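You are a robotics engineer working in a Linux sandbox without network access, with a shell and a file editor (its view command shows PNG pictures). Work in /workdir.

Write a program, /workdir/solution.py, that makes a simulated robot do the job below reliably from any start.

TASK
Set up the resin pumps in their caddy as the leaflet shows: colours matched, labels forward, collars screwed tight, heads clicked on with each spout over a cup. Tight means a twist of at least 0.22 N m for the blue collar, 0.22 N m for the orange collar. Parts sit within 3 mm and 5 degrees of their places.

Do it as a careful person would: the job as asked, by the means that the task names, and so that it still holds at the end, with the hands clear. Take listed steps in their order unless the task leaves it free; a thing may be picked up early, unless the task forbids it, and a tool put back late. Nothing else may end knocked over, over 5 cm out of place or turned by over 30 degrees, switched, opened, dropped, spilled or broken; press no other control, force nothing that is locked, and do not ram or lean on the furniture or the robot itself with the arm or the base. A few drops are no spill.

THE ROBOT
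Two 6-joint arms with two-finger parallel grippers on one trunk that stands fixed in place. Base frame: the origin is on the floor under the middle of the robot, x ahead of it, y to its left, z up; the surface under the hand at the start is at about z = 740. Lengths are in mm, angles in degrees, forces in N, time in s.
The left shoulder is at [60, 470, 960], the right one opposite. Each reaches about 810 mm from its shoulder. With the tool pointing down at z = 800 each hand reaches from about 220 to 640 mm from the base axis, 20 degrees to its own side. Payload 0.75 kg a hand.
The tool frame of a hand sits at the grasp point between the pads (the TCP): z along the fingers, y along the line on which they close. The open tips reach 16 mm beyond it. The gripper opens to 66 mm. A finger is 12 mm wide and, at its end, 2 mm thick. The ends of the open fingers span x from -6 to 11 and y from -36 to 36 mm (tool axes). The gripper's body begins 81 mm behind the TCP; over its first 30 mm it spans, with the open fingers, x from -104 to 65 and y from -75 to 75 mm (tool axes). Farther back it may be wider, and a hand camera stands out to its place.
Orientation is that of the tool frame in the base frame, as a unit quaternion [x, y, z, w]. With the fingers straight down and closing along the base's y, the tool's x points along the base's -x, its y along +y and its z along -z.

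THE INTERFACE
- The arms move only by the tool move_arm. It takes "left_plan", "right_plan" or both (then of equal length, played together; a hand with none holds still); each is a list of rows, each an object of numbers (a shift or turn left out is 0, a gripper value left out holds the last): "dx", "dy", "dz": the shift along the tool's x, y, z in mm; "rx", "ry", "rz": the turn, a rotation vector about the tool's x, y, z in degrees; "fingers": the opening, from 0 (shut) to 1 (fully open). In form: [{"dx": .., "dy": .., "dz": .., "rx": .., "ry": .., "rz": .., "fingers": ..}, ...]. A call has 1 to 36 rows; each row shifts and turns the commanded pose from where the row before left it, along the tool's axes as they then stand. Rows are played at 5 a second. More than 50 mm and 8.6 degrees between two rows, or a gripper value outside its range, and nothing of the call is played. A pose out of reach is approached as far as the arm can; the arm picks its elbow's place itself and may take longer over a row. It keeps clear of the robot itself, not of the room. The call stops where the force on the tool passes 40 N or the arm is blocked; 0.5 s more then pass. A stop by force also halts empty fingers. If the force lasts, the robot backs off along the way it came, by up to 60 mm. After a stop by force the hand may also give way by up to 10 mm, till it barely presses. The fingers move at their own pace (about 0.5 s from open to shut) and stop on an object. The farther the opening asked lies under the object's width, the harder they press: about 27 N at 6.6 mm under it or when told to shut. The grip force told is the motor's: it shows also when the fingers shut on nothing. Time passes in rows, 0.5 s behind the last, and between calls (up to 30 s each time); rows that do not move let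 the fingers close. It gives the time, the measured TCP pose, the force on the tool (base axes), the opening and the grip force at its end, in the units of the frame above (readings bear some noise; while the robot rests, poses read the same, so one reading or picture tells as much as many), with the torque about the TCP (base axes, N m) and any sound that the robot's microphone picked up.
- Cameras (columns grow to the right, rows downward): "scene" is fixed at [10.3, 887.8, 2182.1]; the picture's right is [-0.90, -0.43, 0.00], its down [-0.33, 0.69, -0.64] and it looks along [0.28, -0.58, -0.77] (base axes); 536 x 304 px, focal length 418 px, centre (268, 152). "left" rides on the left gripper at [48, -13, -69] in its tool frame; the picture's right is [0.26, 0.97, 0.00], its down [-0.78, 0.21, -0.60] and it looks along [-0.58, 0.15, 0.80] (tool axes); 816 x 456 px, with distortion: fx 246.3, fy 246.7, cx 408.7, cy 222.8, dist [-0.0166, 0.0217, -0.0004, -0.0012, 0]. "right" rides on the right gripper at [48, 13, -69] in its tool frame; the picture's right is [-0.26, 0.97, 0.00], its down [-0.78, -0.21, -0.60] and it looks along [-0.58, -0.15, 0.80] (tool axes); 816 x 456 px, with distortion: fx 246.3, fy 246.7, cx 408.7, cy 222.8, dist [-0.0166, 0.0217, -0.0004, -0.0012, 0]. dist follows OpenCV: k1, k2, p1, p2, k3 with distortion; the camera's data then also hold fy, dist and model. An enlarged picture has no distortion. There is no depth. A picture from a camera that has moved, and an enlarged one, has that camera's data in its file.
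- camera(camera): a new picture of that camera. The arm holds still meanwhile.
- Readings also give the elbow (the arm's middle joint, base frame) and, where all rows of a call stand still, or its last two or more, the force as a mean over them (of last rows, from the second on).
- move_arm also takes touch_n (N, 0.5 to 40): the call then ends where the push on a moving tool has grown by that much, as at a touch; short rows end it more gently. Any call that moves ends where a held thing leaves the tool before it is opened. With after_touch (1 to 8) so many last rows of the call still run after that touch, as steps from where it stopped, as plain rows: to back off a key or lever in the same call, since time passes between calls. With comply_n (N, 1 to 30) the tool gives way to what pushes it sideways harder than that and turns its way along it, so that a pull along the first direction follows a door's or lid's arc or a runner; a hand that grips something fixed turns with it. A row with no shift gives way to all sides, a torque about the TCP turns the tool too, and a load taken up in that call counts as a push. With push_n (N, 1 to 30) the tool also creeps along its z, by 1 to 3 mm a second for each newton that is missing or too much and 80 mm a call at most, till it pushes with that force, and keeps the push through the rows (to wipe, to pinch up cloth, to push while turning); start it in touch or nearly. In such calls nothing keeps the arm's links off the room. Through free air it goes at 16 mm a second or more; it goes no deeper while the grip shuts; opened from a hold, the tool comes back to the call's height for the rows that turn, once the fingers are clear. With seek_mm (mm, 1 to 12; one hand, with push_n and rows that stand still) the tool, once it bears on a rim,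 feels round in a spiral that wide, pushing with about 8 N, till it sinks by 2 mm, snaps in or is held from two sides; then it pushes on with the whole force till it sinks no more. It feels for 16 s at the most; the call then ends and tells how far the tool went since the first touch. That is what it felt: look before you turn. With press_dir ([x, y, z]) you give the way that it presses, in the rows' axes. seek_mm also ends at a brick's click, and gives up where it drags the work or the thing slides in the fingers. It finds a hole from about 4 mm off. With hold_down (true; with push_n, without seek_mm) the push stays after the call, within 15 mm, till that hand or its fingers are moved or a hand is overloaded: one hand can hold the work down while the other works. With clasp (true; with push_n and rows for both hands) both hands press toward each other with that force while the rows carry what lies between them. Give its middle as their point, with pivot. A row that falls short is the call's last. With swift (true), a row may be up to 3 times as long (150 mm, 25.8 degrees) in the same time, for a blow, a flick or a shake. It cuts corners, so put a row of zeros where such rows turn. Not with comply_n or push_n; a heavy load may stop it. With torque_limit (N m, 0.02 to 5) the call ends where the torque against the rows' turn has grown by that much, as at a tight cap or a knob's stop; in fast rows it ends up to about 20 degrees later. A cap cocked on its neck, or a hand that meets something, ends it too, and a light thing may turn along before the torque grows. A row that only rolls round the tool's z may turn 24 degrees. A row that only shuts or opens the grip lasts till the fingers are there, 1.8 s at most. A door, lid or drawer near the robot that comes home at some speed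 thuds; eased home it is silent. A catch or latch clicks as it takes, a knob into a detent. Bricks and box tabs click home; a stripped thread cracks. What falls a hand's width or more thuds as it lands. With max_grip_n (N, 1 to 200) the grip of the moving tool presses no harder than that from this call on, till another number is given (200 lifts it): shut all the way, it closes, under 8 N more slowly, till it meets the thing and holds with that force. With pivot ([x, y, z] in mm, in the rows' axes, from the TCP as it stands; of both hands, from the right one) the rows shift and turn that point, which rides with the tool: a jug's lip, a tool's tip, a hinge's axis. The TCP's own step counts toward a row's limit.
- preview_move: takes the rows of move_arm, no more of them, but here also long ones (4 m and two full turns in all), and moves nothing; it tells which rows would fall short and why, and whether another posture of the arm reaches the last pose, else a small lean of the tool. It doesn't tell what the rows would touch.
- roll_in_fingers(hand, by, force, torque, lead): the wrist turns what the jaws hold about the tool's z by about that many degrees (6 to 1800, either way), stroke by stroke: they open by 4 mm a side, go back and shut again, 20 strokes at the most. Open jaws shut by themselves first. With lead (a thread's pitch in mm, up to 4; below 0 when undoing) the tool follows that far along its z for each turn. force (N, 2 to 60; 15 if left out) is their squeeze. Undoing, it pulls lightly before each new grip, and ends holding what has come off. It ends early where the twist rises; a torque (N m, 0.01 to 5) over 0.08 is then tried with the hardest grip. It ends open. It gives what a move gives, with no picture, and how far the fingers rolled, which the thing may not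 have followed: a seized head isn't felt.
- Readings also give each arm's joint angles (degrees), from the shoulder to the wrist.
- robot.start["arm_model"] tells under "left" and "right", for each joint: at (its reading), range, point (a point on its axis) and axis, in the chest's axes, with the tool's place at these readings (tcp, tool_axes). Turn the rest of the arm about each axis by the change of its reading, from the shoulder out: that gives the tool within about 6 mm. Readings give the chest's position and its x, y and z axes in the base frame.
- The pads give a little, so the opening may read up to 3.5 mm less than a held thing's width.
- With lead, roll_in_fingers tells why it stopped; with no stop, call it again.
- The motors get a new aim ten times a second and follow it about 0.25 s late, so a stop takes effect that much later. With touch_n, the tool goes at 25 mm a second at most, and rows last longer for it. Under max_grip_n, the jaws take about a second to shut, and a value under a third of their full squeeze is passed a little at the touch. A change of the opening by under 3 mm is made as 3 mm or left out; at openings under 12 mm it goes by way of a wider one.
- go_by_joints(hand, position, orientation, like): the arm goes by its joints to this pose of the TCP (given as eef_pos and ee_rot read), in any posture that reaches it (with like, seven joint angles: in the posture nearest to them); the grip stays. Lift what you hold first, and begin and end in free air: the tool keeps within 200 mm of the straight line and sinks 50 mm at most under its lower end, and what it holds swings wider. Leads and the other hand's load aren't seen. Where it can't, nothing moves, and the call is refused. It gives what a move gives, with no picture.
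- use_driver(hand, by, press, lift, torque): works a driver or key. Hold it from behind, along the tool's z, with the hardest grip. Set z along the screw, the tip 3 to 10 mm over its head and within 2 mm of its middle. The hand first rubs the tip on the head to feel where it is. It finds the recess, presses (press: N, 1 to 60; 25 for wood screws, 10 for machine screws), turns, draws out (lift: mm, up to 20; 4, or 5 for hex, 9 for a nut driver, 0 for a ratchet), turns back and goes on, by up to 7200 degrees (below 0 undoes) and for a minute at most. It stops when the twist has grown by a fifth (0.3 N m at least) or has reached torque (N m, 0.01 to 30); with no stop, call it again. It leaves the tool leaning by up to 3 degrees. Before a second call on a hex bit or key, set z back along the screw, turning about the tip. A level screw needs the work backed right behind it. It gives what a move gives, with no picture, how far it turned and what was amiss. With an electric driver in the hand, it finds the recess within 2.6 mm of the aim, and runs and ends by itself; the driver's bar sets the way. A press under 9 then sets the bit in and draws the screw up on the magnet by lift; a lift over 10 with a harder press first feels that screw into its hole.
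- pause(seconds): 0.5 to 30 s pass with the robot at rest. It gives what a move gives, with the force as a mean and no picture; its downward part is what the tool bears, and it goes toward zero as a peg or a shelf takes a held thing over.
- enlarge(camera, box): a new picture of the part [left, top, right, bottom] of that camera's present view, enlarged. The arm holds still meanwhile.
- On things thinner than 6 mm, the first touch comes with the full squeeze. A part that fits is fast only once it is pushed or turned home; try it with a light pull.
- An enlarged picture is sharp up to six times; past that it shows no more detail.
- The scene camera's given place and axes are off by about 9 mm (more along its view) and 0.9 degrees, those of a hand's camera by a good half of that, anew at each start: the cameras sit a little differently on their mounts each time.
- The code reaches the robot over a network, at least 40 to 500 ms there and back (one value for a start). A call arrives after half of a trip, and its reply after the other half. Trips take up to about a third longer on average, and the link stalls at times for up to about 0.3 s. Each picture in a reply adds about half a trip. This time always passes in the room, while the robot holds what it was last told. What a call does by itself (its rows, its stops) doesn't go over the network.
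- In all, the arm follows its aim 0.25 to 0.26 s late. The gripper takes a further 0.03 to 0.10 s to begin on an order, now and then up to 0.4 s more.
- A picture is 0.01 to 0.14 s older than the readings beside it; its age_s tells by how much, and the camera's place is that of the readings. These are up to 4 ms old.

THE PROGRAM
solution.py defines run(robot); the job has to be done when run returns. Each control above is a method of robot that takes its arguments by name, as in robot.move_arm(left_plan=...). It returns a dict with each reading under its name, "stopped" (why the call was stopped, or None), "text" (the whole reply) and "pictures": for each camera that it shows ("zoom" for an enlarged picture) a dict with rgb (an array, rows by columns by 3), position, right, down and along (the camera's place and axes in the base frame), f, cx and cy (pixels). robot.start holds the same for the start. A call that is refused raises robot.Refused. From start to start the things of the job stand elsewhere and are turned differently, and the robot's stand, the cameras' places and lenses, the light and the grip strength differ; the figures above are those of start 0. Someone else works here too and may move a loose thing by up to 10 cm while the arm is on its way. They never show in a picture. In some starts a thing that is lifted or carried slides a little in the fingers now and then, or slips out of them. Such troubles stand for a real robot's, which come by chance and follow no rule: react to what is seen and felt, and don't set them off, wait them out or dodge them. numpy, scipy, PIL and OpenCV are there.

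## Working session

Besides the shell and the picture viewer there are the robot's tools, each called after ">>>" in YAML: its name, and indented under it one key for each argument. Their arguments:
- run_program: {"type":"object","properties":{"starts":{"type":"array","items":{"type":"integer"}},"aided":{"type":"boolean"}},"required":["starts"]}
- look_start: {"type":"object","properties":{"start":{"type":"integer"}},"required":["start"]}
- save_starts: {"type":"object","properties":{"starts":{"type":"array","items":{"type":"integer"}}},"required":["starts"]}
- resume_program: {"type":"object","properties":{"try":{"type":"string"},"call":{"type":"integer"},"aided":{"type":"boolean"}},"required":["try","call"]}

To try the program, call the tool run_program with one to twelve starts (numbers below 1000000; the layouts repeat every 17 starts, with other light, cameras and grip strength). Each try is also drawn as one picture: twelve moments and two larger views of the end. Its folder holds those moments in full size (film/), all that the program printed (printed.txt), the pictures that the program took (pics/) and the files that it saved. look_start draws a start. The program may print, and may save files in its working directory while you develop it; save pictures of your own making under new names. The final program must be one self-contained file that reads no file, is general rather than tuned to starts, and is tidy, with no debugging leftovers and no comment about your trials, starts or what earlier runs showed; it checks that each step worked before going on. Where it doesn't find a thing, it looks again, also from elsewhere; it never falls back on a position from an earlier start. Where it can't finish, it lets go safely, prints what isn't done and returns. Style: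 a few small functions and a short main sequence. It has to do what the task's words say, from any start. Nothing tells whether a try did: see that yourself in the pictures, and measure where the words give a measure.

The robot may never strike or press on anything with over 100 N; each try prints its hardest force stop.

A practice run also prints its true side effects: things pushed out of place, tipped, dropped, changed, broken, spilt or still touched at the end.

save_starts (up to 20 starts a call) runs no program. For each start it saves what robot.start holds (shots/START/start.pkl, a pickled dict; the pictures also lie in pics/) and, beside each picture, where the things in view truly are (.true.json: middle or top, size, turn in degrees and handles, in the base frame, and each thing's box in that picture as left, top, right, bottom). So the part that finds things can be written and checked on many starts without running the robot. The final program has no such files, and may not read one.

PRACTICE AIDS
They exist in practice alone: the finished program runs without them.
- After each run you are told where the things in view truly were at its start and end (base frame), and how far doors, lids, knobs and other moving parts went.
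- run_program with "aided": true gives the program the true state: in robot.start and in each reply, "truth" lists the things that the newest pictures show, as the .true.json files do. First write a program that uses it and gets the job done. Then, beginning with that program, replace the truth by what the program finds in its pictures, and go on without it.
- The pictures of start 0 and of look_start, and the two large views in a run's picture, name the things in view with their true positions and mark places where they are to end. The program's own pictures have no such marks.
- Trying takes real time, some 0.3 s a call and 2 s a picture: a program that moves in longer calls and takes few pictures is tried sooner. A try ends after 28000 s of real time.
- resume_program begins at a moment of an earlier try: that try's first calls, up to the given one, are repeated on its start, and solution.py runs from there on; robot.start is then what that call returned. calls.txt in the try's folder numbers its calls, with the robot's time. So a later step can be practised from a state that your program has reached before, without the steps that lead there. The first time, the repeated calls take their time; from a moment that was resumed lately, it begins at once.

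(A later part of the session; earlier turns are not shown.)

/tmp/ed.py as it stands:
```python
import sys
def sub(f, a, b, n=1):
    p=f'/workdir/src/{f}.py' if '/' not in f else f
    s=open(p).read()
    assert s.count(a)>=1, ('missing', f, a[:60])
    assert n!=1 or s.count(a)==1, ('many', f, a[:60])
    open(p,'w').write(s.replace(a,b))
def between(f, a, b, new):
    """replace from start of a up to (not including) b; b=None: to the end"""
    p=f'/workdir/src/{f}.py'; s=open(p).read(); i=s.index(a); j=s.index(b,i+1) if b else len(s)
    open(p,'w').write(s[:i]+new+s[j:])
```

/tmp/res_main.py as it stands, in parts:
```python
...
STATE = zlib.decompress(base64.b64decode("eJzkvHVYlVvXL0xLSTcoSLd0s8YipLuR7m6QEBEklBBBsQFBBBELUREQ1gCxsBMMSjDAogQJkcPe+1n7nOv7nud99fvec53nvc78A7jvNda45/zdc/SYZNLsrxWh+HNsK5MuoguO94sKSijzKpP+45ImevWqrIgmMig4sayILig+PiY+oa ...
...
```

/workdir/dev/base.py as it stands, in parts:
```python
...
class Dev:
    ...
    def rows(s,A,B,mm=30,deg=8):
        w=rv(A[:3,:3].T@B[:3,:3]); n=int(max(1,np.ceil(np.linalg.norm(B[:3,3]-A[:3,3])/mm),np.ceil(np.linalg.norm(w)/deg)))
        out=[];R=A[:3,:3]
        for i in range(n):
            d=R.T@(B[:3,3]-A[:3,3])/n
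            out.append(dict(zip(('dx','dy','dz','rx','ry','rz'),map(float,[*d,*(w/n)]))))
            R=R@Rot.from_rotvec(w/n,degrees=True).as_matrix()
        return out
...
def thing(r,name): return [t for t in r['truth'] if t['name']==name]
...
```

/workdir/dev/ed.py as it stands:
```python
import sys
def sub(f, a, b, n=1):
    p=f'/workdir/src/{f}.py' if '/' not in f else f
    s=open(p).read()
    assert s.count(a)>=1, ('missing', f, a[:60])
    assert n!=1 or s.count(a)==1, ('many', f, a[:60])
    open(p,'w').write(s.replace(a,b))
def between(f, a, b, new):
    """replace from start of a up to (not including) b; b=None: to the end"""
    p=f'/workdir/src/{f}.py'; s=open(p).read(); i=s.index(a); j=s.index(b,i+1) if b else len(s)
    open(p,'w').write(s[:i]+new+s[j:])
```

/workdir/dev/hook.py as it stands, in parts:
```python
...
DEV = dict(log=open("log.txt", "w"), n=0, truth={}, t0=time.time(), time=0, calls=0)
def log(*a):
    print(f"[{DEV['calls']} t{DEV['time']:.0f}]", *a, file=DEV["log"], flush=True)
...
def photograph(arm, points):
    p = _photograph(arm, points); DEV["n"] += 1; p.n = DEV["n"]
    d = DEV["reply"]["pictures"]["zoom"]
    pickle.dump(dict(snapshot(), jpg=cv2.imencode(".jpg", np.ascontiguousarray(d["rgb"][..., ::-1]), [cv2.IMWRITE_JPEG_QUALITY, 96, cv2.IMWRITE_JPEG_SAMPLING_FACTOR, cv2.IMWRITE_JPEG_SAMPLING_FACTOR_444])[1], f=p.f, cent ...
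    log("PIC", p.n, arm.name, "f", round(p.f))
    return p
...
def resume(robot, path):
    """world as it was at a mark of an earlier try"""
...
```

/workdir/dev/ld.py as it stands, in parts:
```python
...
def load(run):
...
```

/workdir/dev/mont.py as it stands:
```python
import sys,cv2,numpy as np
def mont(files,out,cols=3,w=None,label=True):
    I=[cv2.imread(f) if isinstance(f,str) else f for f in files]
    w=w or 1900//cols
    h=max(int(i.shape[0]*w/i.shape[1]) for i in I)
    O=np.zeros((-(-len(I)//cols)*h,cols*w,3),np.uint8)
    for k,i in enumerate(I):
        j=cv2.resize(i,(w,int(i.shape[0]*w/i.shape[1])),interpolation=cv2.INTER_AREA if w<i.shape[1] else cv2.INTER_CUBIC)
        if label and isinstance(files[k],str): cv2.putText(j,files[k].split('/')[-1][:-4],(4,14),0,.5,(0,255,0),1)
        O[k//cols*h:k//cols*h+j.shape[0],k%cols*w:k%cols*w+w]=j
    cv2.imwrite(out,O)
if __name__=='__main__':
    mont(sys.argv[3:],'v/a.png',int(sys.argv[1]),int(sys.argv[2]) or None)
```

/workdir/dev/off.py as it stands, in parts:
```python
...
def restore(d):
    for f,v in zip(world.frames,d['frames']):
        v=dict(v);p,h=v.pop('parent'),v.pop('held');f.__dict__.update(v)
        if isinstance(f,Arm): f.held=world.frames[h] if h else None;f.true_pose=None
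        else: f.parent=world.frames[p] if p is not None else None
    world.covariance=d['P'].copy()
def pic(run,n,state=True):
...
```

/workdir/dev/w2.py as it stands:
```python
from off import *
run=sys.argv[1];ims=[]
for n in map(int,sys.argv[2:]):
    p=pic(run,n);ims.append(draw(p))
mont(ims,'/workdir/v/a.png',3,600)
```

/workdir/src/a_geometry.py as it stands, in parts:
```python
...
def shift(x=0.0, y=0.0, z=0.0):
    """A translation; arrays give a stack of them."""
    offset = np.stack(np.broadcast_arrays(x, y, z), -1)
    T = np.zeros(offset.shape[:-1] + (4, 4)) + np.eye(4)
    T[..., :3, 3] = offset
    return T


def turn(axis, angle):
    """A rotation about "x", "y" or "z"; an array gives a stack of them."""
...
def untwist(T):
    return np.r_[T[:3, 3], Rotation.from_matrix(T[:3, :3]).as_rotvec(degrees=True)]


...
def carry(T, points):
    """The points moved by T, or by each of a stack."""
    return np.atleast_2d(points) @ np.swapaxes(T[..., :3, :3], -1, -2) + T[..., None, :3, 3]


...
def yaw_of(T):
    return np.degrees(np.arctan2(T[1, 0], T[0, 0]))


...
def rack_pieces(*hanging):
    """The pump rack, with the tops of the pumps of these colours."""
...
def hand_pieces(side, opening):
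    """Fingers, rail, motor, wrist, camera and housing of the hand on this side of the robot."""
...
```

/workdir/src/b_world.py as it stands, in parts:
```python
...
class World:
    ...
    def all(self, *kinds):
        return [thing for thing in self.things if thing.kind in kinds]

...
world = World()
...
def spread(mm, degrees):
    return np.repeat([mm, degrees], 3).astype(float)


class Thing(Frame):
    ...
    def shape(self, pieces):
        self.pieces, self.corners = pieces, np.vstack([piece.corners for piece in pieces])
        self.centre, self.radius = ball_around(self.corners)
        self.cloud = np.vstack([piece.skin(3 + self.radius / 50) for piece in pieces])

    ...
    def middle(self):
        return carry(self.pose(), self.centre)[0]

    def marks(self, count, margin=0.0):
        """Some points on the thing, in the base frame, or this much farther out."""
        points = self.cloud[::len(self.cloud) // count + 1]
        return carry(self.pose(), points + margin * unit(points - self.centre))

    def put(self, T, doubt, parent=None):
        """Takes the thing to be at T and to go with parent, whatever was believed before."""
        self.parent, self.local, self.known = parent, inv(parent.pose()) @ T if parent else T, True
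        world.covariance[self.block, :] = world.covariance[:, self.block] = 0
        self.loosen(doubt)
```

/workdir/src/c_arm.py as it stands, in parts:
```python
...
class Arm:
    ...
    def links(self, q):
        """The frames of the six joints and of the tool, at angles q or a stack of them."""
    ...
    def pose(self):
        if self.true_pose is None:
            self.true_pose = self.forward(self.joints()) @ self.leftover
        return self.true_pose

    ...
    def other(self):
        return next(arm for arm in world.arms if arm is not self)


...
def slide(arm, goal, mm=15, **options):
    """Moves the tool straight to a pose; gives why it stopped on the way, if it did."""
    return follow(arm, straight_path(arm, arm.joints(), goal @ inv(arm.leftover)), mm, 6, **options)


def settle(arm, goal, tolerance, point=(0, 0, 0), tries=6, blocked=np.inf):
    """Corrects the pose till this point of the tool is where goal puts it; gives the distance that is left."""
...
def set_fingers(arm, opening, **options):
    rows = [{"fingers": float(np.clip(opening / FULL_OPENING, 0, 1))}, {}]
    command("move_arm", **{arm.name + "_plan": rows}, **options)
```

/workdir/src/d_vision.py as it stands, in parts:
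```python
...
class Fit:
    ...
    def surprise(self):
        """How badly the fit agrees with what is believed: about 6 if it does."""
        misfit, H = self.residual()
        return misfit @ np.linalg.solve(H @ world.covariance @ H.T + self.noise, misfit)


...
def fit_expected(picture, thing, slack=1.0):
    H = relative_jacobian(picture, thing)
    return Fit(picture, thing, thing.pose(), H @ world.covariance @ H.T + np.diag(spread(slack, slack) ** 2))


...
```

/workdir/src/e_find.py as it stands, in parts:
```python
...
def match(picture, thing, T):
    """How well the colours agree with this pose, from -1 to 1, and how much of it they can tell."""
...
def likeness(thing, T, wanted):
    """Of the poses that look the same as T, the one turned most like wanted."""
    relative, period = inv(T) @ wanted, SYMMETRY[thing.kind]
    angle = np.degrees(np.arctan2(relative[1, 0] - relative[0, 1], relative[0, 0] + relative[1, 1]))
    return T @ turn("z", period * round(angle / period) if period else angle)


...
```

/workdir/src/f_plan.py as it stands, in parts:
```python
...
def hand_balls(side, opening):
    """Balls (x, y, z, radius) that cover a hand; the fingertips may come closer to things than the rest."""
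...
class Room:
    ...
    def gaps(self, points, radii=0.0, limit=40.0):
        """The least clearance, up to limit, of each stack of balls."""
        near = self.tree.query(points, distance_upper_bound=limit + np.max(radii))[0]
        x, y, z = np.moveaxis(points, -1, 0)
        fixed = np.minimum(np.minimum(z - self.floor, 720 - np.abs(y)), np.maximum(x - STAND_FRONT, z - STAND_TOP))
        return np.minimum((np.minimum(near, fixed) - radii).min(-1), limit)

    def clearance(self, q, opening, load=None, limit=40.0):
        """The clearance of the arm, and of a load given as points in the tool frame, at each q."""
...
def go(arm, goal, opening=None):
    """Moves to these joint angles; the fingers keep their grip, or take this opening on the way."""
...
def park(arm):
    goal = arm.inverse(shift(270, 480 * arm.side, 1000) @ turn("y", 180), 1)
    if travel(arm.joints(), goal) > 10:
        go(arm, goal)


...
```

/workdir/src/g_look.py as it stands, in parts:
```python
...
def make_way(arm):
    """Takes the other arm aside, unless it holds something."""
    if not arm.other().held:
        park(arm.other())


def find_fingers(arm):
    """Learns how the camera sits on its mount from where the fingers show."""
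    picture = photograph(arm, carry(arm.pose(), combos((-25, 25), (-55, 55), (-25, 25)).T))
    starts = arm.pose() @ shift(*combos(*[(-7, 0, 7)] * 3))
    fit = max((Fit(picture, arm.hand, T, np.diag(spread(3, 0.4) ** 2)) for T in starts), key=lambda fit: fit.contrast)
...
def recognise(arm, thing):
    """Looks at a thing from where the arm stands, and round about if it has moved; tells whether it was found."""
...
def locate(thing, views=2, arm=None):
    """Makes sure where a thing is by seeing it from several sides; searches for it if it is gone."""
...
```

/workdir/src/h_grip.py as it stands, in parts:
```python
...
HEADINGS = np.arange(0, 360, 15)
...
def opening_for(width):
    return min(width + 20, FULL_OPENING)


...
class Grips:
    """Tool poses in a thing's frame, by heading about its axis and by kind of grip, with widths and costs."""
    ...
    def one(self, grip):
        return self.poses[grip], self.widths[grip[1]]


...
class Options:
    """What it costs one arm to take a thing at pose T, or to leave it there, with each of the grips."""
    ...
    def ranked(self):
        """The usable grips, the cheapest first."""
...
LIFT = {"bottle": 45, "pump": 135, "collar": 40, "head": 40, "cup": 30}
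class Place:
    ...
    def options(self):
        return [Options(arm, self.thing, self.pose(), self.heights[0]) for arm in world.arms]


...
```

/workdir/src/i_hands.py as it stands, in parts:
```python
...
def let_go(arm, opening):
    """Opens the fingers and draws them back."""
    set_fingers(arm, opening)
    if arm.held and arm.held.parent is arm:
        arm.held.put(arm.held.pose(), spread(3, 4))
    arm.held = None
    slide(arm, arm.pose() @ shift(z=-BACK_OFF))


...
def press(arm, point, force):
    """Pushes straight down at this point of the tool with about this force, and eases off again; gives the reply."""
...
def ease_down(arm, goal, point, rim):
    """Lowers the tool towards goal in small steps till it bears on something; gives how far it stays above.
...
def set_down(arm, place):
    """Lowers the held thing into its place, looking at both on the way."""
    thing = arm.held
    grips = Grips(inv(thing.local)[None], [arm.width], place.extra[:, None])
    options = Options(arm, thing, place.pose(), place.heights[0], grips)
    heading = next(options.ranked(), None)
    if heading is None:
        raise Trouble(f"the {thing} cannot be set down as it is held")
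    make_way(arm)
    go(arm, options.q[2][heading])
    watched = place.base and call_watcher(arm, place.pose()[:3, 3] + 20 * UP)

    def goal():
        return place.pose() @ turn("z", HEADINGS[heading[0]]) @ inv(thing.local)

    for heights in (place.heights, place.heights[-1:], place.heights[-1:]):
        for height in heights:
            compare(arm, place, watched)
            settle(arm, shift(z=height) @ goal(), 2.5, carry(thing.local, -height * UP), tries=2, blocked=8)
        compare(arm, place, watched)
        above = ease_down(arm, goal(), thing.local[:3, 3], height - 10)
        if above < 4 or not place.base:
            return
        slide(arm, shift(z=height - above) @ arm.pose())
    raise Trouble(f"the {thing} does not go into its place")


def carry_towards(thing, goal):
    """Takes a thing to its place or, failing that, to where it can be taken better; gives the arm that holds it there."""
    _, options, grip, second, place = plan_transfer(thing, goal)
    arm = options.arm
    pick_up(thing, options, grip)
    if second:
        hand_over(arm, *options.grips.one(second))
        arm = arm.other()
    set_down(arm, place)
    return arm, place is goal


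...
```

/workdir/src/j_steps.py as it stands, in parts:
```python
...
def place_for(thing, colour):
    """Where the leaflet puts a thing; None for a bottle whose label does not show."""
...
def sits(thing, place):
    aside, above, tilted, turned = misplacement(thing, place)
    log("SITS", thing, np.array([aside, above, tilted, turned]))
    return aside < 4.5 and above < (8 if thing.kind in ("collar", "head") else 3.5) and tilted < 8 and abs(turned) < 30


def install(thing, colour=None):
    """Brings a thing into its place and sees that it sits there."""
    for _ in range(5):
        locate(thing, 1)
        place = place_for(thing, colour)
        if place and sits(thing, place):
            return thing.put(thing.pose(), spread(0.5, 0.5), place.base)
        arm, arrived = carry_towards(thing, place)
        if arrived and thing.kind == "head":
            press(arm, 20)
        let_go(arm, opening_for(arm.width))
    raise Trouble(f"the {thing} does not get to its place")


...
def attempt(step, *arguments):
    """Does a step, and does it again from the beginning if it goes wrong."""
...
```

```bash
cd /workdir/dev; python3 - <<'P'
from ed import *
sub('i_hands','''    set_fingers(arm, opening)
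    if arm.held and arm.held.parent is arm:
        arm.held.put(arm.held.pose(), spread(3, 4))
    arm.held = None
''','''    if arm.held and arm.held.parent is arm:
        arm.held.put(arm.held.pose(), spread(3, 4))
    set_fingers(arm, opening)
    arm.held = None
''')
sub('i_hands','''        if above < 4 or not place.base:
            return
''','''        if above < 4 or not place.base:
            thing.put(likeness(thing, place.pose() @ turn("z", HEADINGS[heading[0]]), thing.pose()), spread(2, 3), place.base)
            return make_way(arm)
''')
sub('g_look','''    if not arm.other().held:
        park(arm.other())
''','''    if not arm.other().held:
        try:
            park(arm.other())
        except Trouble:
            if not arm.held:
                park(arm)
                park(arm.other())
''')
sub('j_steps','''        arm, arrived = carry_towards(thing, place)
        if arrived and thing.kind == "head":
            press(arm, 20)
        let_go(arm, opening_for(arm.width))
''','''        carry_towards(thing, place)
''')
sub('i_hands','''to where it can be taken better; gives the arm that holds it there."""''','''to where it can be taken better."""''')
sub('i_hands','''    return arm, place is goal
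''','''    let_go(arm, opening_for(arm.width))
''')
P
cd ..; cat > dev/m_head.py <<'P'

def run(robot):
    resume(robot, STATE)
    attempt(tighten, world.one("collar", "blue"))
    head = world.one("head", "blue")
    attempt(install, head, "blue")
    locate(head, 2); sits(head, place_for(head, "blue")); log(DEV["truth"]["blue pump head"])
    grips = Grips((shift(z=25) @ turn("y", 180) @ shift(-2.7, 0, -16))[None], [-8])
    arm = world.arms[1]; options = Options(arm, head, head.pose(), 0, grips)
    grip = next(options.ranked()); go(arm, options.q[0][grip], 12)
    goal = head.pose() @ grips.poses[grip]
    settle(arm, goal @ shift(z=-20), 2); recognise(arm, head); goal = head.pose() @ grips.poses[grip]
    settle(arm, goal @ shift(z=-6), 2)
    ease_down(arm, goal, (2.7, 0, 16), 0)
    for force in (6, 10, 15, 20, 25, 30, 35):
        press(arm, (2.7, 0, 16), force)
        photograph(arm, head.marks(50, 10)); log(force, DEV["truth"]["blue pump head"], DEV["truth"]["blue pump"])
    slide(arm, arm.pose() @ shift(z=-30)); locate(head, 2); sits(head, place_for(head, "blue")); log(DEV["truth"]["blue pump head"])
P
dev/mkres 017_start11 400 dev/m_head.py
```

```text
2152 solution.py
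```

>>> resume_program:
  try: "017_start11"
  call: 400
  aided: true

```text
start 11: the program ran to its end; ended at 919 s after 141 calls; force stops 0; side effects: none; picture: runs/024_start11/film.png
truly, at the start (base frame, mm): pump caddy middle [570.0, -106.0, 760.0], turned -90.0 degrees; square resin bottle middle [579.0, 102.0, 812.0], turned -85.0 degrees; blue pump middle [595.0, -378.0, 830.0], turned -85.0 degrees; dosing cup middle [474.0, 111.0, 769.0], turned -56.0 degrees; square hardener bottle middle [495.0, 236.0, 812.0], turned 156.0 degrees; orange pump middle [588.0, -298.0, 830.0], turned -85.0 degrees; dosing cup middle [415.0, 212.0, 769.0], turned -12.0 degrees; blue collar middle [402.0, -257.0, 754.0], turned -13.0 degrees; blue pump head middle [369.0, -458.0, 752.0], turned -138.0 degrees; orange collar middle [602.0, -443.0, 755.0], turned 12.0 degrees; orange pump head middle [515.0, -400.0, 769.0], turned -64.0 degrees; bottle board middle [507.0, 137.0, 744.0], turned -94.0 degrees; pump board middle [517.0, -344.0, 806.0], turned -85.0 degrees; leaflet middle [762.0, -18.0, 873.0], turned -89.0 degrees
truly, at the end (base frame, mm): pump caddy middle [336.0, -93.0, 760.0], turned -177.0 degrees; square resin bottle middle [393.0, -118.0, 820.0], turned -178.0 degrees; blue pump middle [392.0, -118.0, 842.0], turned -24.0 degrees; dosing cup middle [474.0, 111.0, 769.0], turned -56.0 degrees; square hardener bottle middle [283.0, -123.0, 820.0], turned -177.0 degrees; orange pump middle [284.0, -122.0, 842.0], turned -176.0 degrees; dosing cup middle [415.0, 212.0, 769.0], turned -12.0 degrees; blue collar middle [393.0, -118.0, 880.0], turned -126.0 degrees; blue pump head middle [391.0, -91.0, 921.0], turned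 -178.0 degrees; orange collar middle [603.0, -446.0, 755.0], turned 14.0 degrees; orange pump head middle [515.0, -404.0, 769.0], turned -63.0 degrees; bottle board middle [507.0, 137.0, 744.0], turned -94.0 degrees; pump board middle [516.0, -348.0, 806.0], turned -84.0 degrees
```

```bash
cd /workdir; dev/ls_ 024_start11; tail -60 runs/024_start11/log.txt | grep -v "PIC\|fine\|settle" | cut -c1-260
```

```text
[0] tighten blue collar [17] ROLL 268 0.15 None [23] ROLL 268 0.15 None [30] ROLL 268 0.15 None [38] ROLL 268 0.15 None [43] ROLL 23 0.15 stopped in row 4 (right hand): the torque grew by the amount asked; the commanded pose is now the measured one [47] ROLL 2 0.3 stopped in row 5 (right hand): the torque grew by the amount asked; the commanded pose is now the measured one [51] SITS blue collar [2.5 -7.5 1.1 -0. ] 
[51] install blue head blue [53] SITS blue head [324.2 -147.2 178.4 -140.4] [53] plan 8.9 right w17.0 h255 lean-170 at[-0.4 -1.7 -5.8] w26.0 h0 lean-50 at[3.8 0. 22.2] [400.4 -118. 908. ] [61] hand_over right 26.0 [95] ease 2.0 [101] SITS blue head [1.5 1.1 1.9 -0.7] [105] SITS blue head [1.6 1.1 1.7 -0.7] [115] ease 1.1 [122] move_arm right 6 {} [393.0, -118.6, 950.4] F [-1.4, -1.3, 18.0] w 12.5 heard: snap [141] SITS blue head [1.4 1. 1.7 -0.9] [141] real 153 
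[105 t864] SITS blue head [ 1.6  1.1  1.7 -0.7]
[105 t864] [{'name': 'blue pump head', 'centre': [391.0, -91.0, 922.0], 'size': [26.0, 78.0, 25.0], 'yaw': -178.0, 'tilt': 0, 'foot_top_z': [909.0, 934.0]}]
[106 t870]     move_arm right 25 {} [393.2, -119.9, 994.2] F [3.5, 3.7, -0.4] w 12.1  
[107 t872]     move_arm right 5 {} [392.6, -119.4, 974.5] F [6.8, 7.7, 1.5] w 12.1  
[108 t873]     move_arm right 4 {} [392.6, -119.9, 969.1] F [-1.1, -0.9, 2.2] w 12.1  
[109 t873]   fused blue head q 0.91 seen 0.71 chi 2 err [ 7.1 -2.4 -0.2] tilt 1/0 yaw 92/-178
[110 t875]     move_arm right 4 {} [393.5, -119.5, 957.4] F [0.3, -0.7, 2.8] w 12.1  
[110 t875] >> ease_down right   0
[111 t876]     move_arm right 3 {} [392.3, -117.8, 954.3] F [0.6, 0.4, 3.0] w 12.1  
[112 t877]     move_arm right 3 {} [393.0, -118.8, 951.6] F [-2.0, -2.1, 4.4] w 12.5  
[113 t878]     move_arm right 3 {} [393.1, -118.7, 951.5] F [-2.8, -2.4, 5.3] w 12.5  
[114 t880]     move_arm right 3 {} [393.3, -118.4, 951.4] F [-5.7, -7.7, 6.9] w 12.5  
[115 t881]     move_arm right 4 {} [393.2, -118.5, 951.5] F [-1.3, -2.6, 4.3] w 12.5  
[115 t881] << ease_down 1.1
[116 t882]     move_arm right 4 {} [393.2, -118.4, 951.3] F [-2.7, -2.9, 9.8] w 12.5  
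[117 t884]     move_arm right 4 {} [393.0, -118.5, 951.5] F [-5.4, -7.2, 2.6] w 12.5  
[118 t884] 6 [{'name': 'blue pump head', 'centre': [391.0, -92.0, 922.0], 'size': [26.0, 78.0, 25.0], 'yaw': -178.0, 'tilt': 0, 'foot_top_z': [909.0, 934.0]}] [{'name': 'blue pump', 'centre': [392.0, -118.0, 842.0], 'size': [26.0, 26.0, 156.0], 'yaw': -24.0, '
[119 t886]     move_arm right 5 {} [393.3, -118.1, 951.3] F [1.0, 0.3, 15.3] w 12.5  
[120 t887]     move_arm right 5 {} [393.1, -118.3, 951.5] F [-4.9, -6.0, 2.4] w 12.5  
[121 t887] 10 [{'name': 'blue pump head', 'centre': [391.0, -91.0, 922.0], 'size': [26.0, 78.0, 25.0], 'yaw': -178.0, 'tilt': 0, 'foot_top_z': [909.0, 934.0]}] [{'name': 'blue pump', 'centre': [392.0, -118.0, 842.0], 'size': [26.0, 26.0, 156.0], 'yaw': -24.0, 
[122 t889]     move_arm right 6 {} [393.0, -118.6, 950.4] F [-1.4, -1.3, 18.0] w 12.5  heard: snap
[123 t891]     move_arm right 6 {} [393.0, -118.6, 950.5] F [1.1, 0.5, 5.6] w 12.5  
[124 t891] 15 [{'name': 'blue pump head', 'centre': [391.0, -91.0, 921.0], 'size': [26.0, 78.0, 25.0], 'yaw': -178.0, 'tilt': 0, 'foot_top_z': [908.0, 933.0]}] [{'name': 'blue pump', 'centre': [392.0, -118.0, 842.0], 'size': [26.0, 26.0, 156.0], 'yaw': -24.0, 
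[125 t893]     move_arm right 8 {} [393.2, -118.6, 950.3] F [3.3, 2.4, 25.4] w 12.5  
[126 t895]     move_arm right 8 {} [393.1, -118.3, 950.5] F [-0.4, -1.3, 5.7] w 12.5  
[127 t895] 20 [{'name': 'blue pump head', 'centre': [391.0, -91.0, 921.0], 'size': [26.0, 78.0, 25.0], 'yaw': -178.0, 'tilt': 0, 'foot_top_z': [908.0, 933.0]}] [{'name': 'blue pump', 'centre': [392.0, -117.0, 842.0], 'size': [26.0, 26.0, 156.0], 'yaw': -24.0, 
[128 t898]     move_arm right 9 {} [393.2, -118.6, 950.3] F [0.7, -0.3, 28.6] w 12.5  
[129 t900]     move_arm right 9 {} [393.0, -118.5, 950.5] F [-5.0, -4.6, 1.8] w 12.5  
[130 t900] 25 [{'name': 'blue pump head', 'centre': [391.0, -91.0, 921.0], 'size': [26.0, 78.0, 25.0], 'yaw': -178.0, 'tilt': 0, 'foot_top_z': [908.0, 933.0]}] [{'name': 'blue pump', 'centre': [392.0, -118.0, 842.0], 'size': [26.0, 26.0, 156.0], 'yaw': -24.0, 
[131 t903]     move_arm right 10 {} [393.2, -118.7, 950.3] F [-1.7, -2.9, 31.3] w 12.5  
[132 t906]     move_arm right 10 {} [393.1, -118.4, 950.5] F [-3.9, -5.0, 3.1] w 12.5  
[133 t906] 30 [{'name': 'blue pump head', 'centre': [391.0, -91.0, 921.0], 'size': [26.0, 78.0, 25.0], 'yaw': -178.0, 'tilt': 0, 'foot_top_z': [908.0, 933.0]}] [{'name': 'blue pump', 'centre': [392.0, -118.0, 842.0], 'size': [26.0, 26.0, 156.0], 'yaw': -24.0, 
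[134 t909]     move_arm right 12 {} [393.4, -118.6, 950.2] F [2.7, 1.8, 38.6] w 12.5  
[135 t912]     move_arm right 12 {} [393.1, -118.4, 950.6] F [-5.8, -7.2, 0.9] w 12.5  
[136 t912] 35 [{'name': 'blue pump head', 'centre': [391.0, -91.0, 921.0], 'size': [26.0, 78.0, 25.0], 'yaw': -178.0, 'tilt': 0, 'foot_top_z': [908.0, 933.0]}] [{'name': 'blue pump', 'centre': [392.0, -118.0, 842.0], 'size': [26.0, 26.0, 156.0], 'yaw': -24.0, 
[137 t914]     move_arm right 5 {} [393.6, -117.3, 977.3] F [0.8, -0.1, -4.5] w 12.1  
[137 t914] >> locate blue head 2
[138 t915]     move_arm right 4 {} [375.1, -97.9, 1025.6] F [-1.4, -0.5, -4.5] w 65.9  
[139 t915]   fused blue head q 0.91 seen 0.78 chi 2 err [ 7.2 -2.3  0.7] tilt 1/0 yaw 92/-178
[140 t919]     move_arm right 15 {} [321.3, -52.7, 974.3] F [-2.0, -6.9, 1.1] w 65.9  
[141 t919]   fused blue head q 0.95 seen 0.92 chi 1 err [ 7.2 -2.4  0.6] tilt 1/0 yaw 92/-178
[141 t919] SITS blue head [ 1.4  1.   1.7 -0.9]
[141 t919] [{'name': 'blue pump head', 'centre': [391.0, -91.0, 921.0], 'size': [26.0, 78.0, 25.0], 'yaw': -178.0, 'tilt': 0, 'foot_top_z': [908.0, 933.0]}]
[141 t919] real 153 cpu 12
```

```bash
cd /workdir; python3 - <<'P'
import pickle
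c,s=pickle.load(open('/workdir/runs/024_start11/calls.pkl','rb'))
print({a:b for a,b in c[121][2].items() if not a.startswith(('left','right','text','chest'))})
P
dev/ls_ 017_start7 250 | cut -c1-900;  dev/ls_ 017_start0 100 220| cut -c1-900; grep -n "does not show" runs/017_start0/log.txt | head -3
```

```text
{'stopped': None, 'time': 889.1, 'heard': 'snap', 'stops so far': 1}
[251] ease -2.5 [261] SITS blue bottle [366.7 -17.7 0.1 100.9] [261] plan 2.6 left w27.4 h225 lean-40 at[-4.5 -4.5 126.7] None [406.1 -116. 756. ] [300] ease 1.4 [305] refit 1 [305] SITS blue bottle [1.8 0.1 0.3 -0.4] 
[305] install blue pump blue [307] SITS blue pump [335.9 -11.6 0.3 -0. ] [307] plan 0.6 right w8.0 h345 lean-50 at[0. 0. 27.] None [405.3 -114.6 884.1] [317] refit 1 [341] ease 0.8 [346] SITS blue pump [2.4 -0.1 0.2 0. ] 
[346] install orange pump orange [348] SITS orange pump [346.9 -14.9 1. -0. ] [348] plan 0.6 right w8.0 h225 lean-50 at[0. 0. 27.] None [297.1 -121.6 883.6] [379] ease 0.9 [384] SITS orange pump [2.5 0.1 0.3 0. ] 
[384] install blue collar blue [386] SITS blue collar [256.5 -129. 16.1 0. ] 
[386] !! install no grip takes the blue collar to its place [386] recover 
[386] install blue collar blue [388] SITS blue collar [256.5 -129. 16.1 0. ] 
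[388] !! install no grip takes the blue collar to its place [388] recover 
[388] install blue collar blue [390] SITS blue collar [256.5 -129. 16. 0. ] 
[390] !! install no grip takes the blue collar to its place [390] recover 
[390] install blue collar blue [392] SITS blue collar [256.5 -129. 16. 0. ] 
[392] !! install no grip takes the blue collar to its place [392] recover [392] real 384 
[101] drag_caddy caddy 
[101] install bottle [104] SITS orange bottle [415.5 -8. 0.3 100.7] [104] plan 0.3 left w27.4 h90 lean-70 at[0. 0. 119.] None [283.7 -109.6 756. ] [136] ease 23.1 [136] wiggle left  [139] ease 23.0 [147] ease 34.6 [147] wiggle left  [161] ease 1.1 [166] SITS orange bottle [0.6 1.2 0.6 -0.5] 
[166] install bottle [171] SITS blue bottle [330.7 -8.6 0.6 141.2] [171] plan 5.0 left w27.4 h135 lean-60 at[-3.1 3.1 121.5] None [330. 70. 740.] [184] refit 0 
[184] !! install the blue bottle does not show in the fingers [184] recover [187] refit 0 [189] refit 0 [191] refit 0 [193] refit 0 
[195] install blue bottle [197] refit 0 [203] SITS blue bottle [356.4 -16.1 0.8 3.7] [203] plan 1.4 right w27.4 h285 lean-50 at[1. -3.7 122.2] None [393.6 -118.6 756. ] 
370:[184 t385] !! set_down the blue bottle does not show in the fingers
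371:[184 t385] !! install the blue bottle does not show in the fingers
379:[187 t390] !! set_down the blue bottle does not show in the fingers
```

```bash
cd /workdir; W=150 dev/lg 017_start0 172 198 | grep -v fine; cat dev/off.py
```

```text
[172] left 28 [592.1, 139.7, 878.7] F [-0.2, -0.5, 2.2] w 47.2 
[173] left 4 [591.9, 138.3, 878.9] F [6.8, -6.2, -3.1] w 47.2 
[174] left 4 [590.6, 137.3, 881.9] F [0.2, 0.1, -5.3] w 47.2 
[175] PIC 57 left f 556
[175] blue bottle q 0.77 seen 0.92 chi 6 [2. -6.8 -0.7] tilt 1/0 yaw 46/-43
[176] left 6 [608.1, 137.1, 876.3] F [-10.1, 7.5, 1.5] w 47.2 
[177] PIC 58 left f 538
[177] blue bottle q 0.85 seen 0.84 chi 2 [1.8 -6.8 -0.6] tilt 1/0 yaw 46/-43
[178] left 5 [629.7, 138.2, 862.9] F [-9.9, 8.3, 1.7] w 47.2 
[179] left 2 {'max_grip_n': 200} [629.9, 138.0, 863.0] F [-8.2, 5.1, 2.3] w 26.3 
[180] left 8 [627.7, 138.9, 892.7] F [0.1, 0.2, -8.9] w 26.3 
[181] PIC 59 left f 422
[181] blue bottle q 0.83 seen 0.61 chi 0 [2.2 -6.7 -1.1] tilt 1/1 yaw 47/-43
[181] >> set_down left 
[182] left 36 [364.6, 115.8, 938.3] F [10.1, -8.1, -5.4] w 26.3 
[183] left 12 [342.6, 77.2, 908.4] F [-10.6, 5.6, -2.2] w 26.3 
[184] PIC 60 left f 422
[184] << refit 0
[184] !! set_down the blue bottle does not show in the fingers
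[184] !! install the blue bottle does not show in the fingers
[184] >> recover
[185] left 6 [343.0, 78.0, 951.5] F [0.2, 0.4, -9.5] w 26.3 
[185] >> set_down left 
[186] left 7 [257.9, 55.7, 908.1] F [1.4, -1.2, -0.4] w 26.3 
[187] PIC 61 left f 422
[187] << refit 0
[187] !! set_down the blue bottle does not show in the fingers
[187] >> set_down left 
[188] left 5 [261.7, 121.5, 901.6] F [7.6, -6.1, -8.6] w 26.3 
[189] PIC 62 left f 422
[189] << refit 0
[189] !! set_down the blue bottle does not show in the fingers
[189] >> set_down left 
[190] left 6 [339.9, 78.9, 902.0] F [-9.1, 5.4, -0.7] w 26.3 
[191] PIC 63 left f 422
[191] << refit 0
[191] !! set_down the blue bottle does not show in the fingers
[191] >> set_down left 
[191] !! set_down the blue bottle cannot be set down as it is held
[191] >> set_down left 
[192] left 8 [272.3, 217.0, 902.7] F [8.0, -4.4, -8.7] w 26.3 
[193] PIC 64 left f 422
[193] << refit 0
[193] !! set_down the blue bottle does not show in the fingers
[193] >> set_down left 
[193] !! set_down the blue bottle cannot be set down as it is held
[193] >> set_down left 
[193] !! set_down the blue bottle cannot be set down as it is held
[193] >> let_go left 46.3
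[194] left 2 [271.7, 217.2, 905.0] F [6.5, -3.8, -4.4] w 46.4 
[195] left 6 [303.6, 237.2, 929.5] F [-7.7, 2.5, 0.2] w 46.4 
[195] >> install blue bottle
[195] >> locate blue bottle 1
[196] left 7 [327.0, 242.5, 954.6] F [-0.5, 0.7, -4.1] w 65.9 
[197] PIC 65 left f 583
[197] << refit 0
[198] PIC 66 left f 247
[198] blue bottle q 0.94 seen 0.96 chi 0 [1.2 -0.5 0.4] tilt 1/0 yaw -0/-180
"""offline access to the program: from off import *"""
import glob,pickle,os,sys,time
for f in sorted(glob.glob('/workdir/src/*.py')): exec(compile(open(f).read(),f,'exec'))
sys.path.insert(0,'/workdir/dev')
from mont import mont
np.set_printoptions(precision=1,suppress=True,linewidth=200)
class Fake:
    Refused=KeyError
    def __init__(s,n=0): s.start=pickle.load(open(f'/workdir/shots/{n}/start.pkl','rb'))
furnish(Fake())
def restore(d):
    for f,v in zip(world.frames,d['frames']):
        v=dict(v);p,h=v.pop('parent'),v.pop('held');f.__dict__.update(v)
        if isinstance(f,Arm): f.held=world.frames[h] if h else None;f.true_pose=None
        else: f.parent=world.frames[p] if p is not None else None
    world.covariance=d['P'].copy()
def pic(run,n,state=True):
    d=pickle.load(open(glob.glob(f'/workdir/runs/{run}')[0]+f'/p{n:03d}.pkl','rb'))
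    arm=[a for a in world.arms if a.name==d['arm']][0]
    if state: restore(d)
    else:
        for a in world.arms:
            v=[f for f in d['frames'] if f.get('name')==a.name][0];a.let_wander(norm(v['readings']-a.readings))
            for k in('readings','to_joints','leftover','opening','grey'): setattr(a,k,v[k])
            a.true_pose=None
    for a in world.arms: a.hand.shape(hand_pieces(a.side,a.opening))
    im=cv2.imdecode(d['jpg'],1);p=Picture(arm,logarithms(im[...,::-1])-arm.grey,d['f'],d['centre']);p.im=im;p.truth=d['truth'];p.n=n;return p
def draw(p,items=None,im=None,col=(0,255,0)):
    im=p.im.copy() if im is None else im
    for t,T in items or posed(world.solids()):
        for u in visible_outline(p,t,T,posed(world.solids(t)))[1]: cv2.circle(im,(int(u[0]),int(u[1])),1,col,-1)
    cv2.putText(im,str(p.n),(5,25),0,.9,(0,0,255),2);return im
```

```bash
cd /workdir/dev && python3 w2.py 017_start0 59 60 63 && python3 - <<'P'
from off import *
for n in (59,60,61,62,63):
    p=pic('017_start0',n); b=world.arms[0].held
    f=fit_expected(p,b,0.5); print(n,round(f.quality,2),round(f.seen,2),round(f.surprise()),untwist(inv(b.pose())@f.T),match(p,b,f.T))
P
```

```text
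59 0.83 0.61 0 [ 0.7 -0.7 -0.2 -0.4 -0.3  0.7] (np.float32(0.835178), np.float32(0.35787493))
60 0.24 0.59 1 [ 0.   0.6 -0.4 -0.9 -0.9  0.2] (np.float32(0.16425148), np.float32(0.4806504))
61 0.26 0.6 1 [ 0.2  0.7 -1.1 -0.5 -0.8  0.8] (np.float32(0.18907134), np.float32(0.4827937))
62 0.27 0.6 0 [ 0.   0.8 -0.6 -0.6 -0.8  0.4] (np.float32(0.17223802), np.float32(0.4833868))
63 0.27 0.59 0 [ 0.4  0.2 -0.3 -1.2 -1.1  0.9] (np.float32(0.19523215), np.float32(0.4802108))
```

View /workdir/v/a.png

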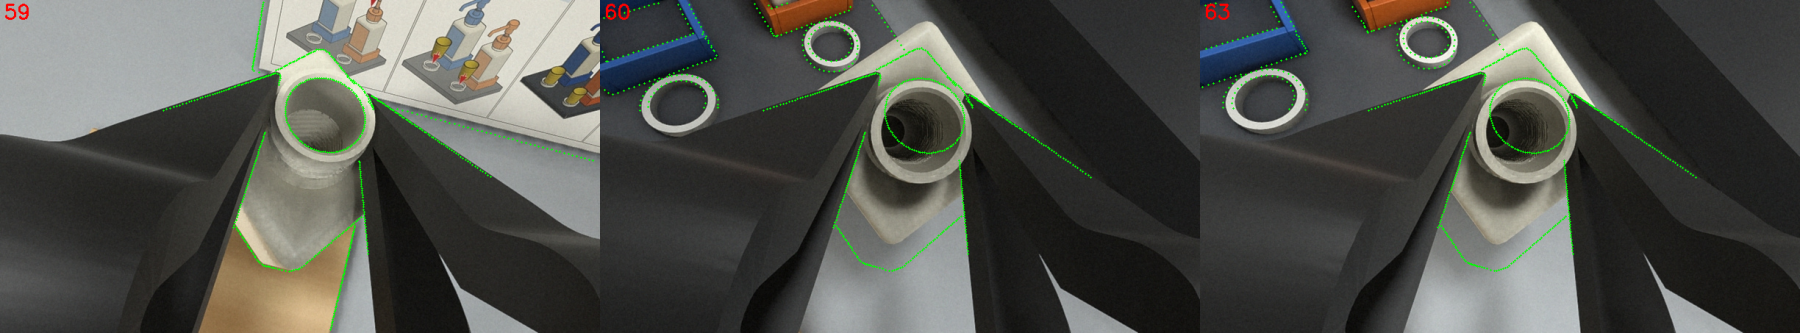

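```bash
cd /workdir/dev && ls ../runs/017_start7/s*.pkl ../runs/017_start7/p*.pkl | tail -14 | tr '\n' ' ' ; cat > w7.py <<'P'
from off import *
run,call,kind,colour=sys.argv[1:5]
d=pickle.load(open(f'/workdir/runs/{run}/s{int(call):03d}.pkl','rb'));restore(d);world.one('rack').shape(rack_pieces())
for a in world.arms: a.hand.shape(hand_pieces(a.side,a.opening))
t=world.one(kind,colour) if kind not in('bottle','cup') else world.all(kind)[int(colour)]
print(t.pose()[:3,3],t.pose()[:3,2], 'in rack',carry(inv(world.one('rack').pose()),t.middle()),'rack',world.one('rack').pose()[:3,3],yaw_of(world.one('rack').pose()))
for arm in world.arms:
    o=Options(arm,t,t.pose(),LIFT[t.kind]); n=np.isfinite(o.costs).sum(); r=list(o.ranked())
    print(arm.name,'reachable',n,'clear',len(r))
    for g in r[:8]:
        T=t.pose()@o.grips.poses[g]; print('  ',round(o.costs[g],1),g,'tool z',T[:3,2].round(2),'gap',o.room.clearance(o.q[1][g],opening_for(o.grips.widths[g[1]])).round(1),o.q[1][g])
P
python3 w7.py 017_start7 386 collar blue; n=$(grep "PIC" ../runs/017_start7/log.txt | tail -1 | awk '{print $4}'); python3 w2.py 017_start7 $n $((n-1))
```

```text
../runs/017_start7/p124.pkl ../runs/017_start7/p125.pkl ../runs/017_start7/p126.pkl ../runs/017_start7/p127.pkl ../runs/017_start7/p128.pkl ../runs/017_start7/s109.pkl ../runs/017_start7/s127.pkl ../runs/017_start7/s179.pkl ../runs/017_start7/s305.pkl ../runs/017_start7/s346.pkl ../runs/017_start7/s384.pkl ../runs/017_start7/s386.pkl ../runs/017_start7/s388.pkl ../runs/017_start7/s390.pkl [ 619.8 -255.4  746.3] [0.2 0.2 1. ] in rack [[-98.8 115.6  14.8]] rack [ 512.5 -359.7  739.9] -86.43711753123497
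left reachable 0 clear 0
right reachable 325 clear 0
```

View /workdir/runs/017_start7/film.png

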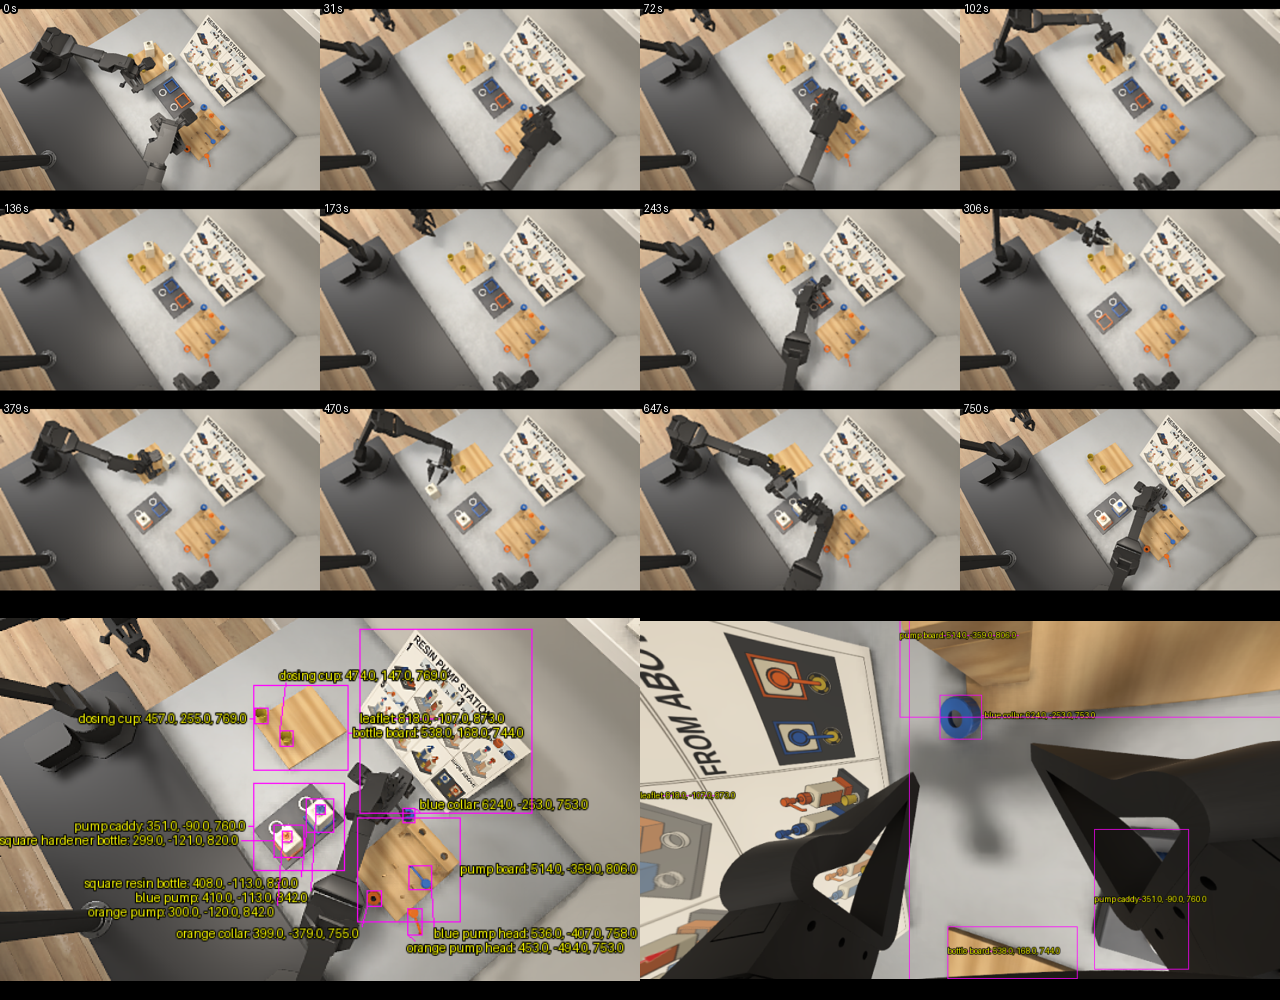

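```bash
cd /workdir/dev && cat >> w7.py <<'P'
    o=Options(arm,t,t.pose(),LIFT[t.kind]); rows=[]
    for g in zip(*np.nonzero(np.isfinite(o.costs))):
        op=opening_for(o.grips.widths[g[1]]);gaps=o.room.clearance(o.q[:,g[0],g[1]],op)
        L=arm.links(o.q[1][g]);b=hand_balls(arm.side,round(op));P=carry(L[-1],b[:,:3]);each=o.room.gaps(P[:,None],b[:,3:]);k=each.argmin()
        rows.append((gaps.min(),gaps,g,(t.pose()@o.grips.poses[g])[:3,2].round(2),b[k],P[k],o.costs[g]))
    for r in sorted(rows,key=lambda r:-r[0])[:12]: print(r[1],tuple(map(int,r[2])),*r[3:])
P
python3 w7.py 017_start7 386 collar blue
```

```text
[ 619.8 -255.4  746.3] [0.2 0.2 1. ] in rack [[-98.8 115.6  14.8]] rack [ 512.5 -359.7  739.9] -86.43711753123497
left reachable 0 clear 0
right reachable 325 clear 0
[ 1.9 -4.4 -3.4] (11, 74) [ 0.7 -0.4 -0.6] [-100.  -23. -102.    8.] [ 484.7 -189.8  743.6] 2.2772583147978254
[-3.4 -4.7 -3.2] (2, 47) [ 0.2  0.1 -1. ] [ 26.  -17.3 -83.    8. ] [ 585.  -287.   840.5] 2.0609909564578186
[-4.3 -4.8 -1.6] (2, 49) [ 0.1 -0.  -1. ] [ 26.  -17.3 -83.    8. ] [ 598.9 -279.7  842.6] 2.9700213916466764
[-3.4 -4.9 -4. ] (11, 68) [ 0.4 -0.3 -0.8] [ 26.  75. -73.   8.] [ 586.7 -298.8  855.5] 2.348008894582013
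[ 2.3 -5.  -1.6] (15, 62) [ 0.   0.1 -1. ] [ -85.3   23.  -108.7    8. ] [ 568.8 -334.4  868. ] 3.9889303963355385
[-4.3 -4.5 -5. ] (1, 48) [ 0.1 -0.1 -1. ] [ 28. -33. -45.   8.] [ 596.6 -287.7  801.8] 2.870046608171201
[13.6 -5.  -4. ] (10, 69) [ 0.5 -0.5 -0.7] [ 28.  56. -45.   8.] [ 590.2 -281.5  820.5] 2.181331744002661
[-5.2 -4.8 -5. ] (1, 49) [ 0.1 -0.1 -1. ] [ 28. -33. -45.   8.] [ 596.  -287.2  806.7] 3.051205742505698
[-5.2 -5.3 -5. ] (12, 66) [ 0.5 -0.2 -0.9] [-26.  33. -45.   8.] [ 577.  -279.5  789.2] 1.0527447839845347
[-3.9 -5.3 -4.3] (11, 63) [ 0.3 -0.3 -0.9] [ 20.  58. -73.   8.] [ 603.3 -288.9  842.6] 2.3717315565511914
[-4.3 -5.1 -5.4] (11, 66) [ 0.4 -0.3 -0.8] [  4.7  64.3 -99.    8. ] [ 564.7 -280.5  855.7] 1.4611782121399721
[-5.4 -4.9 -2. ] (15, 64) [ 0.2  0.2 -1. ] [ -56.    11.5 -122.     8. ] [ 567.4 -320.2  865.4] 1.490681319830486
```

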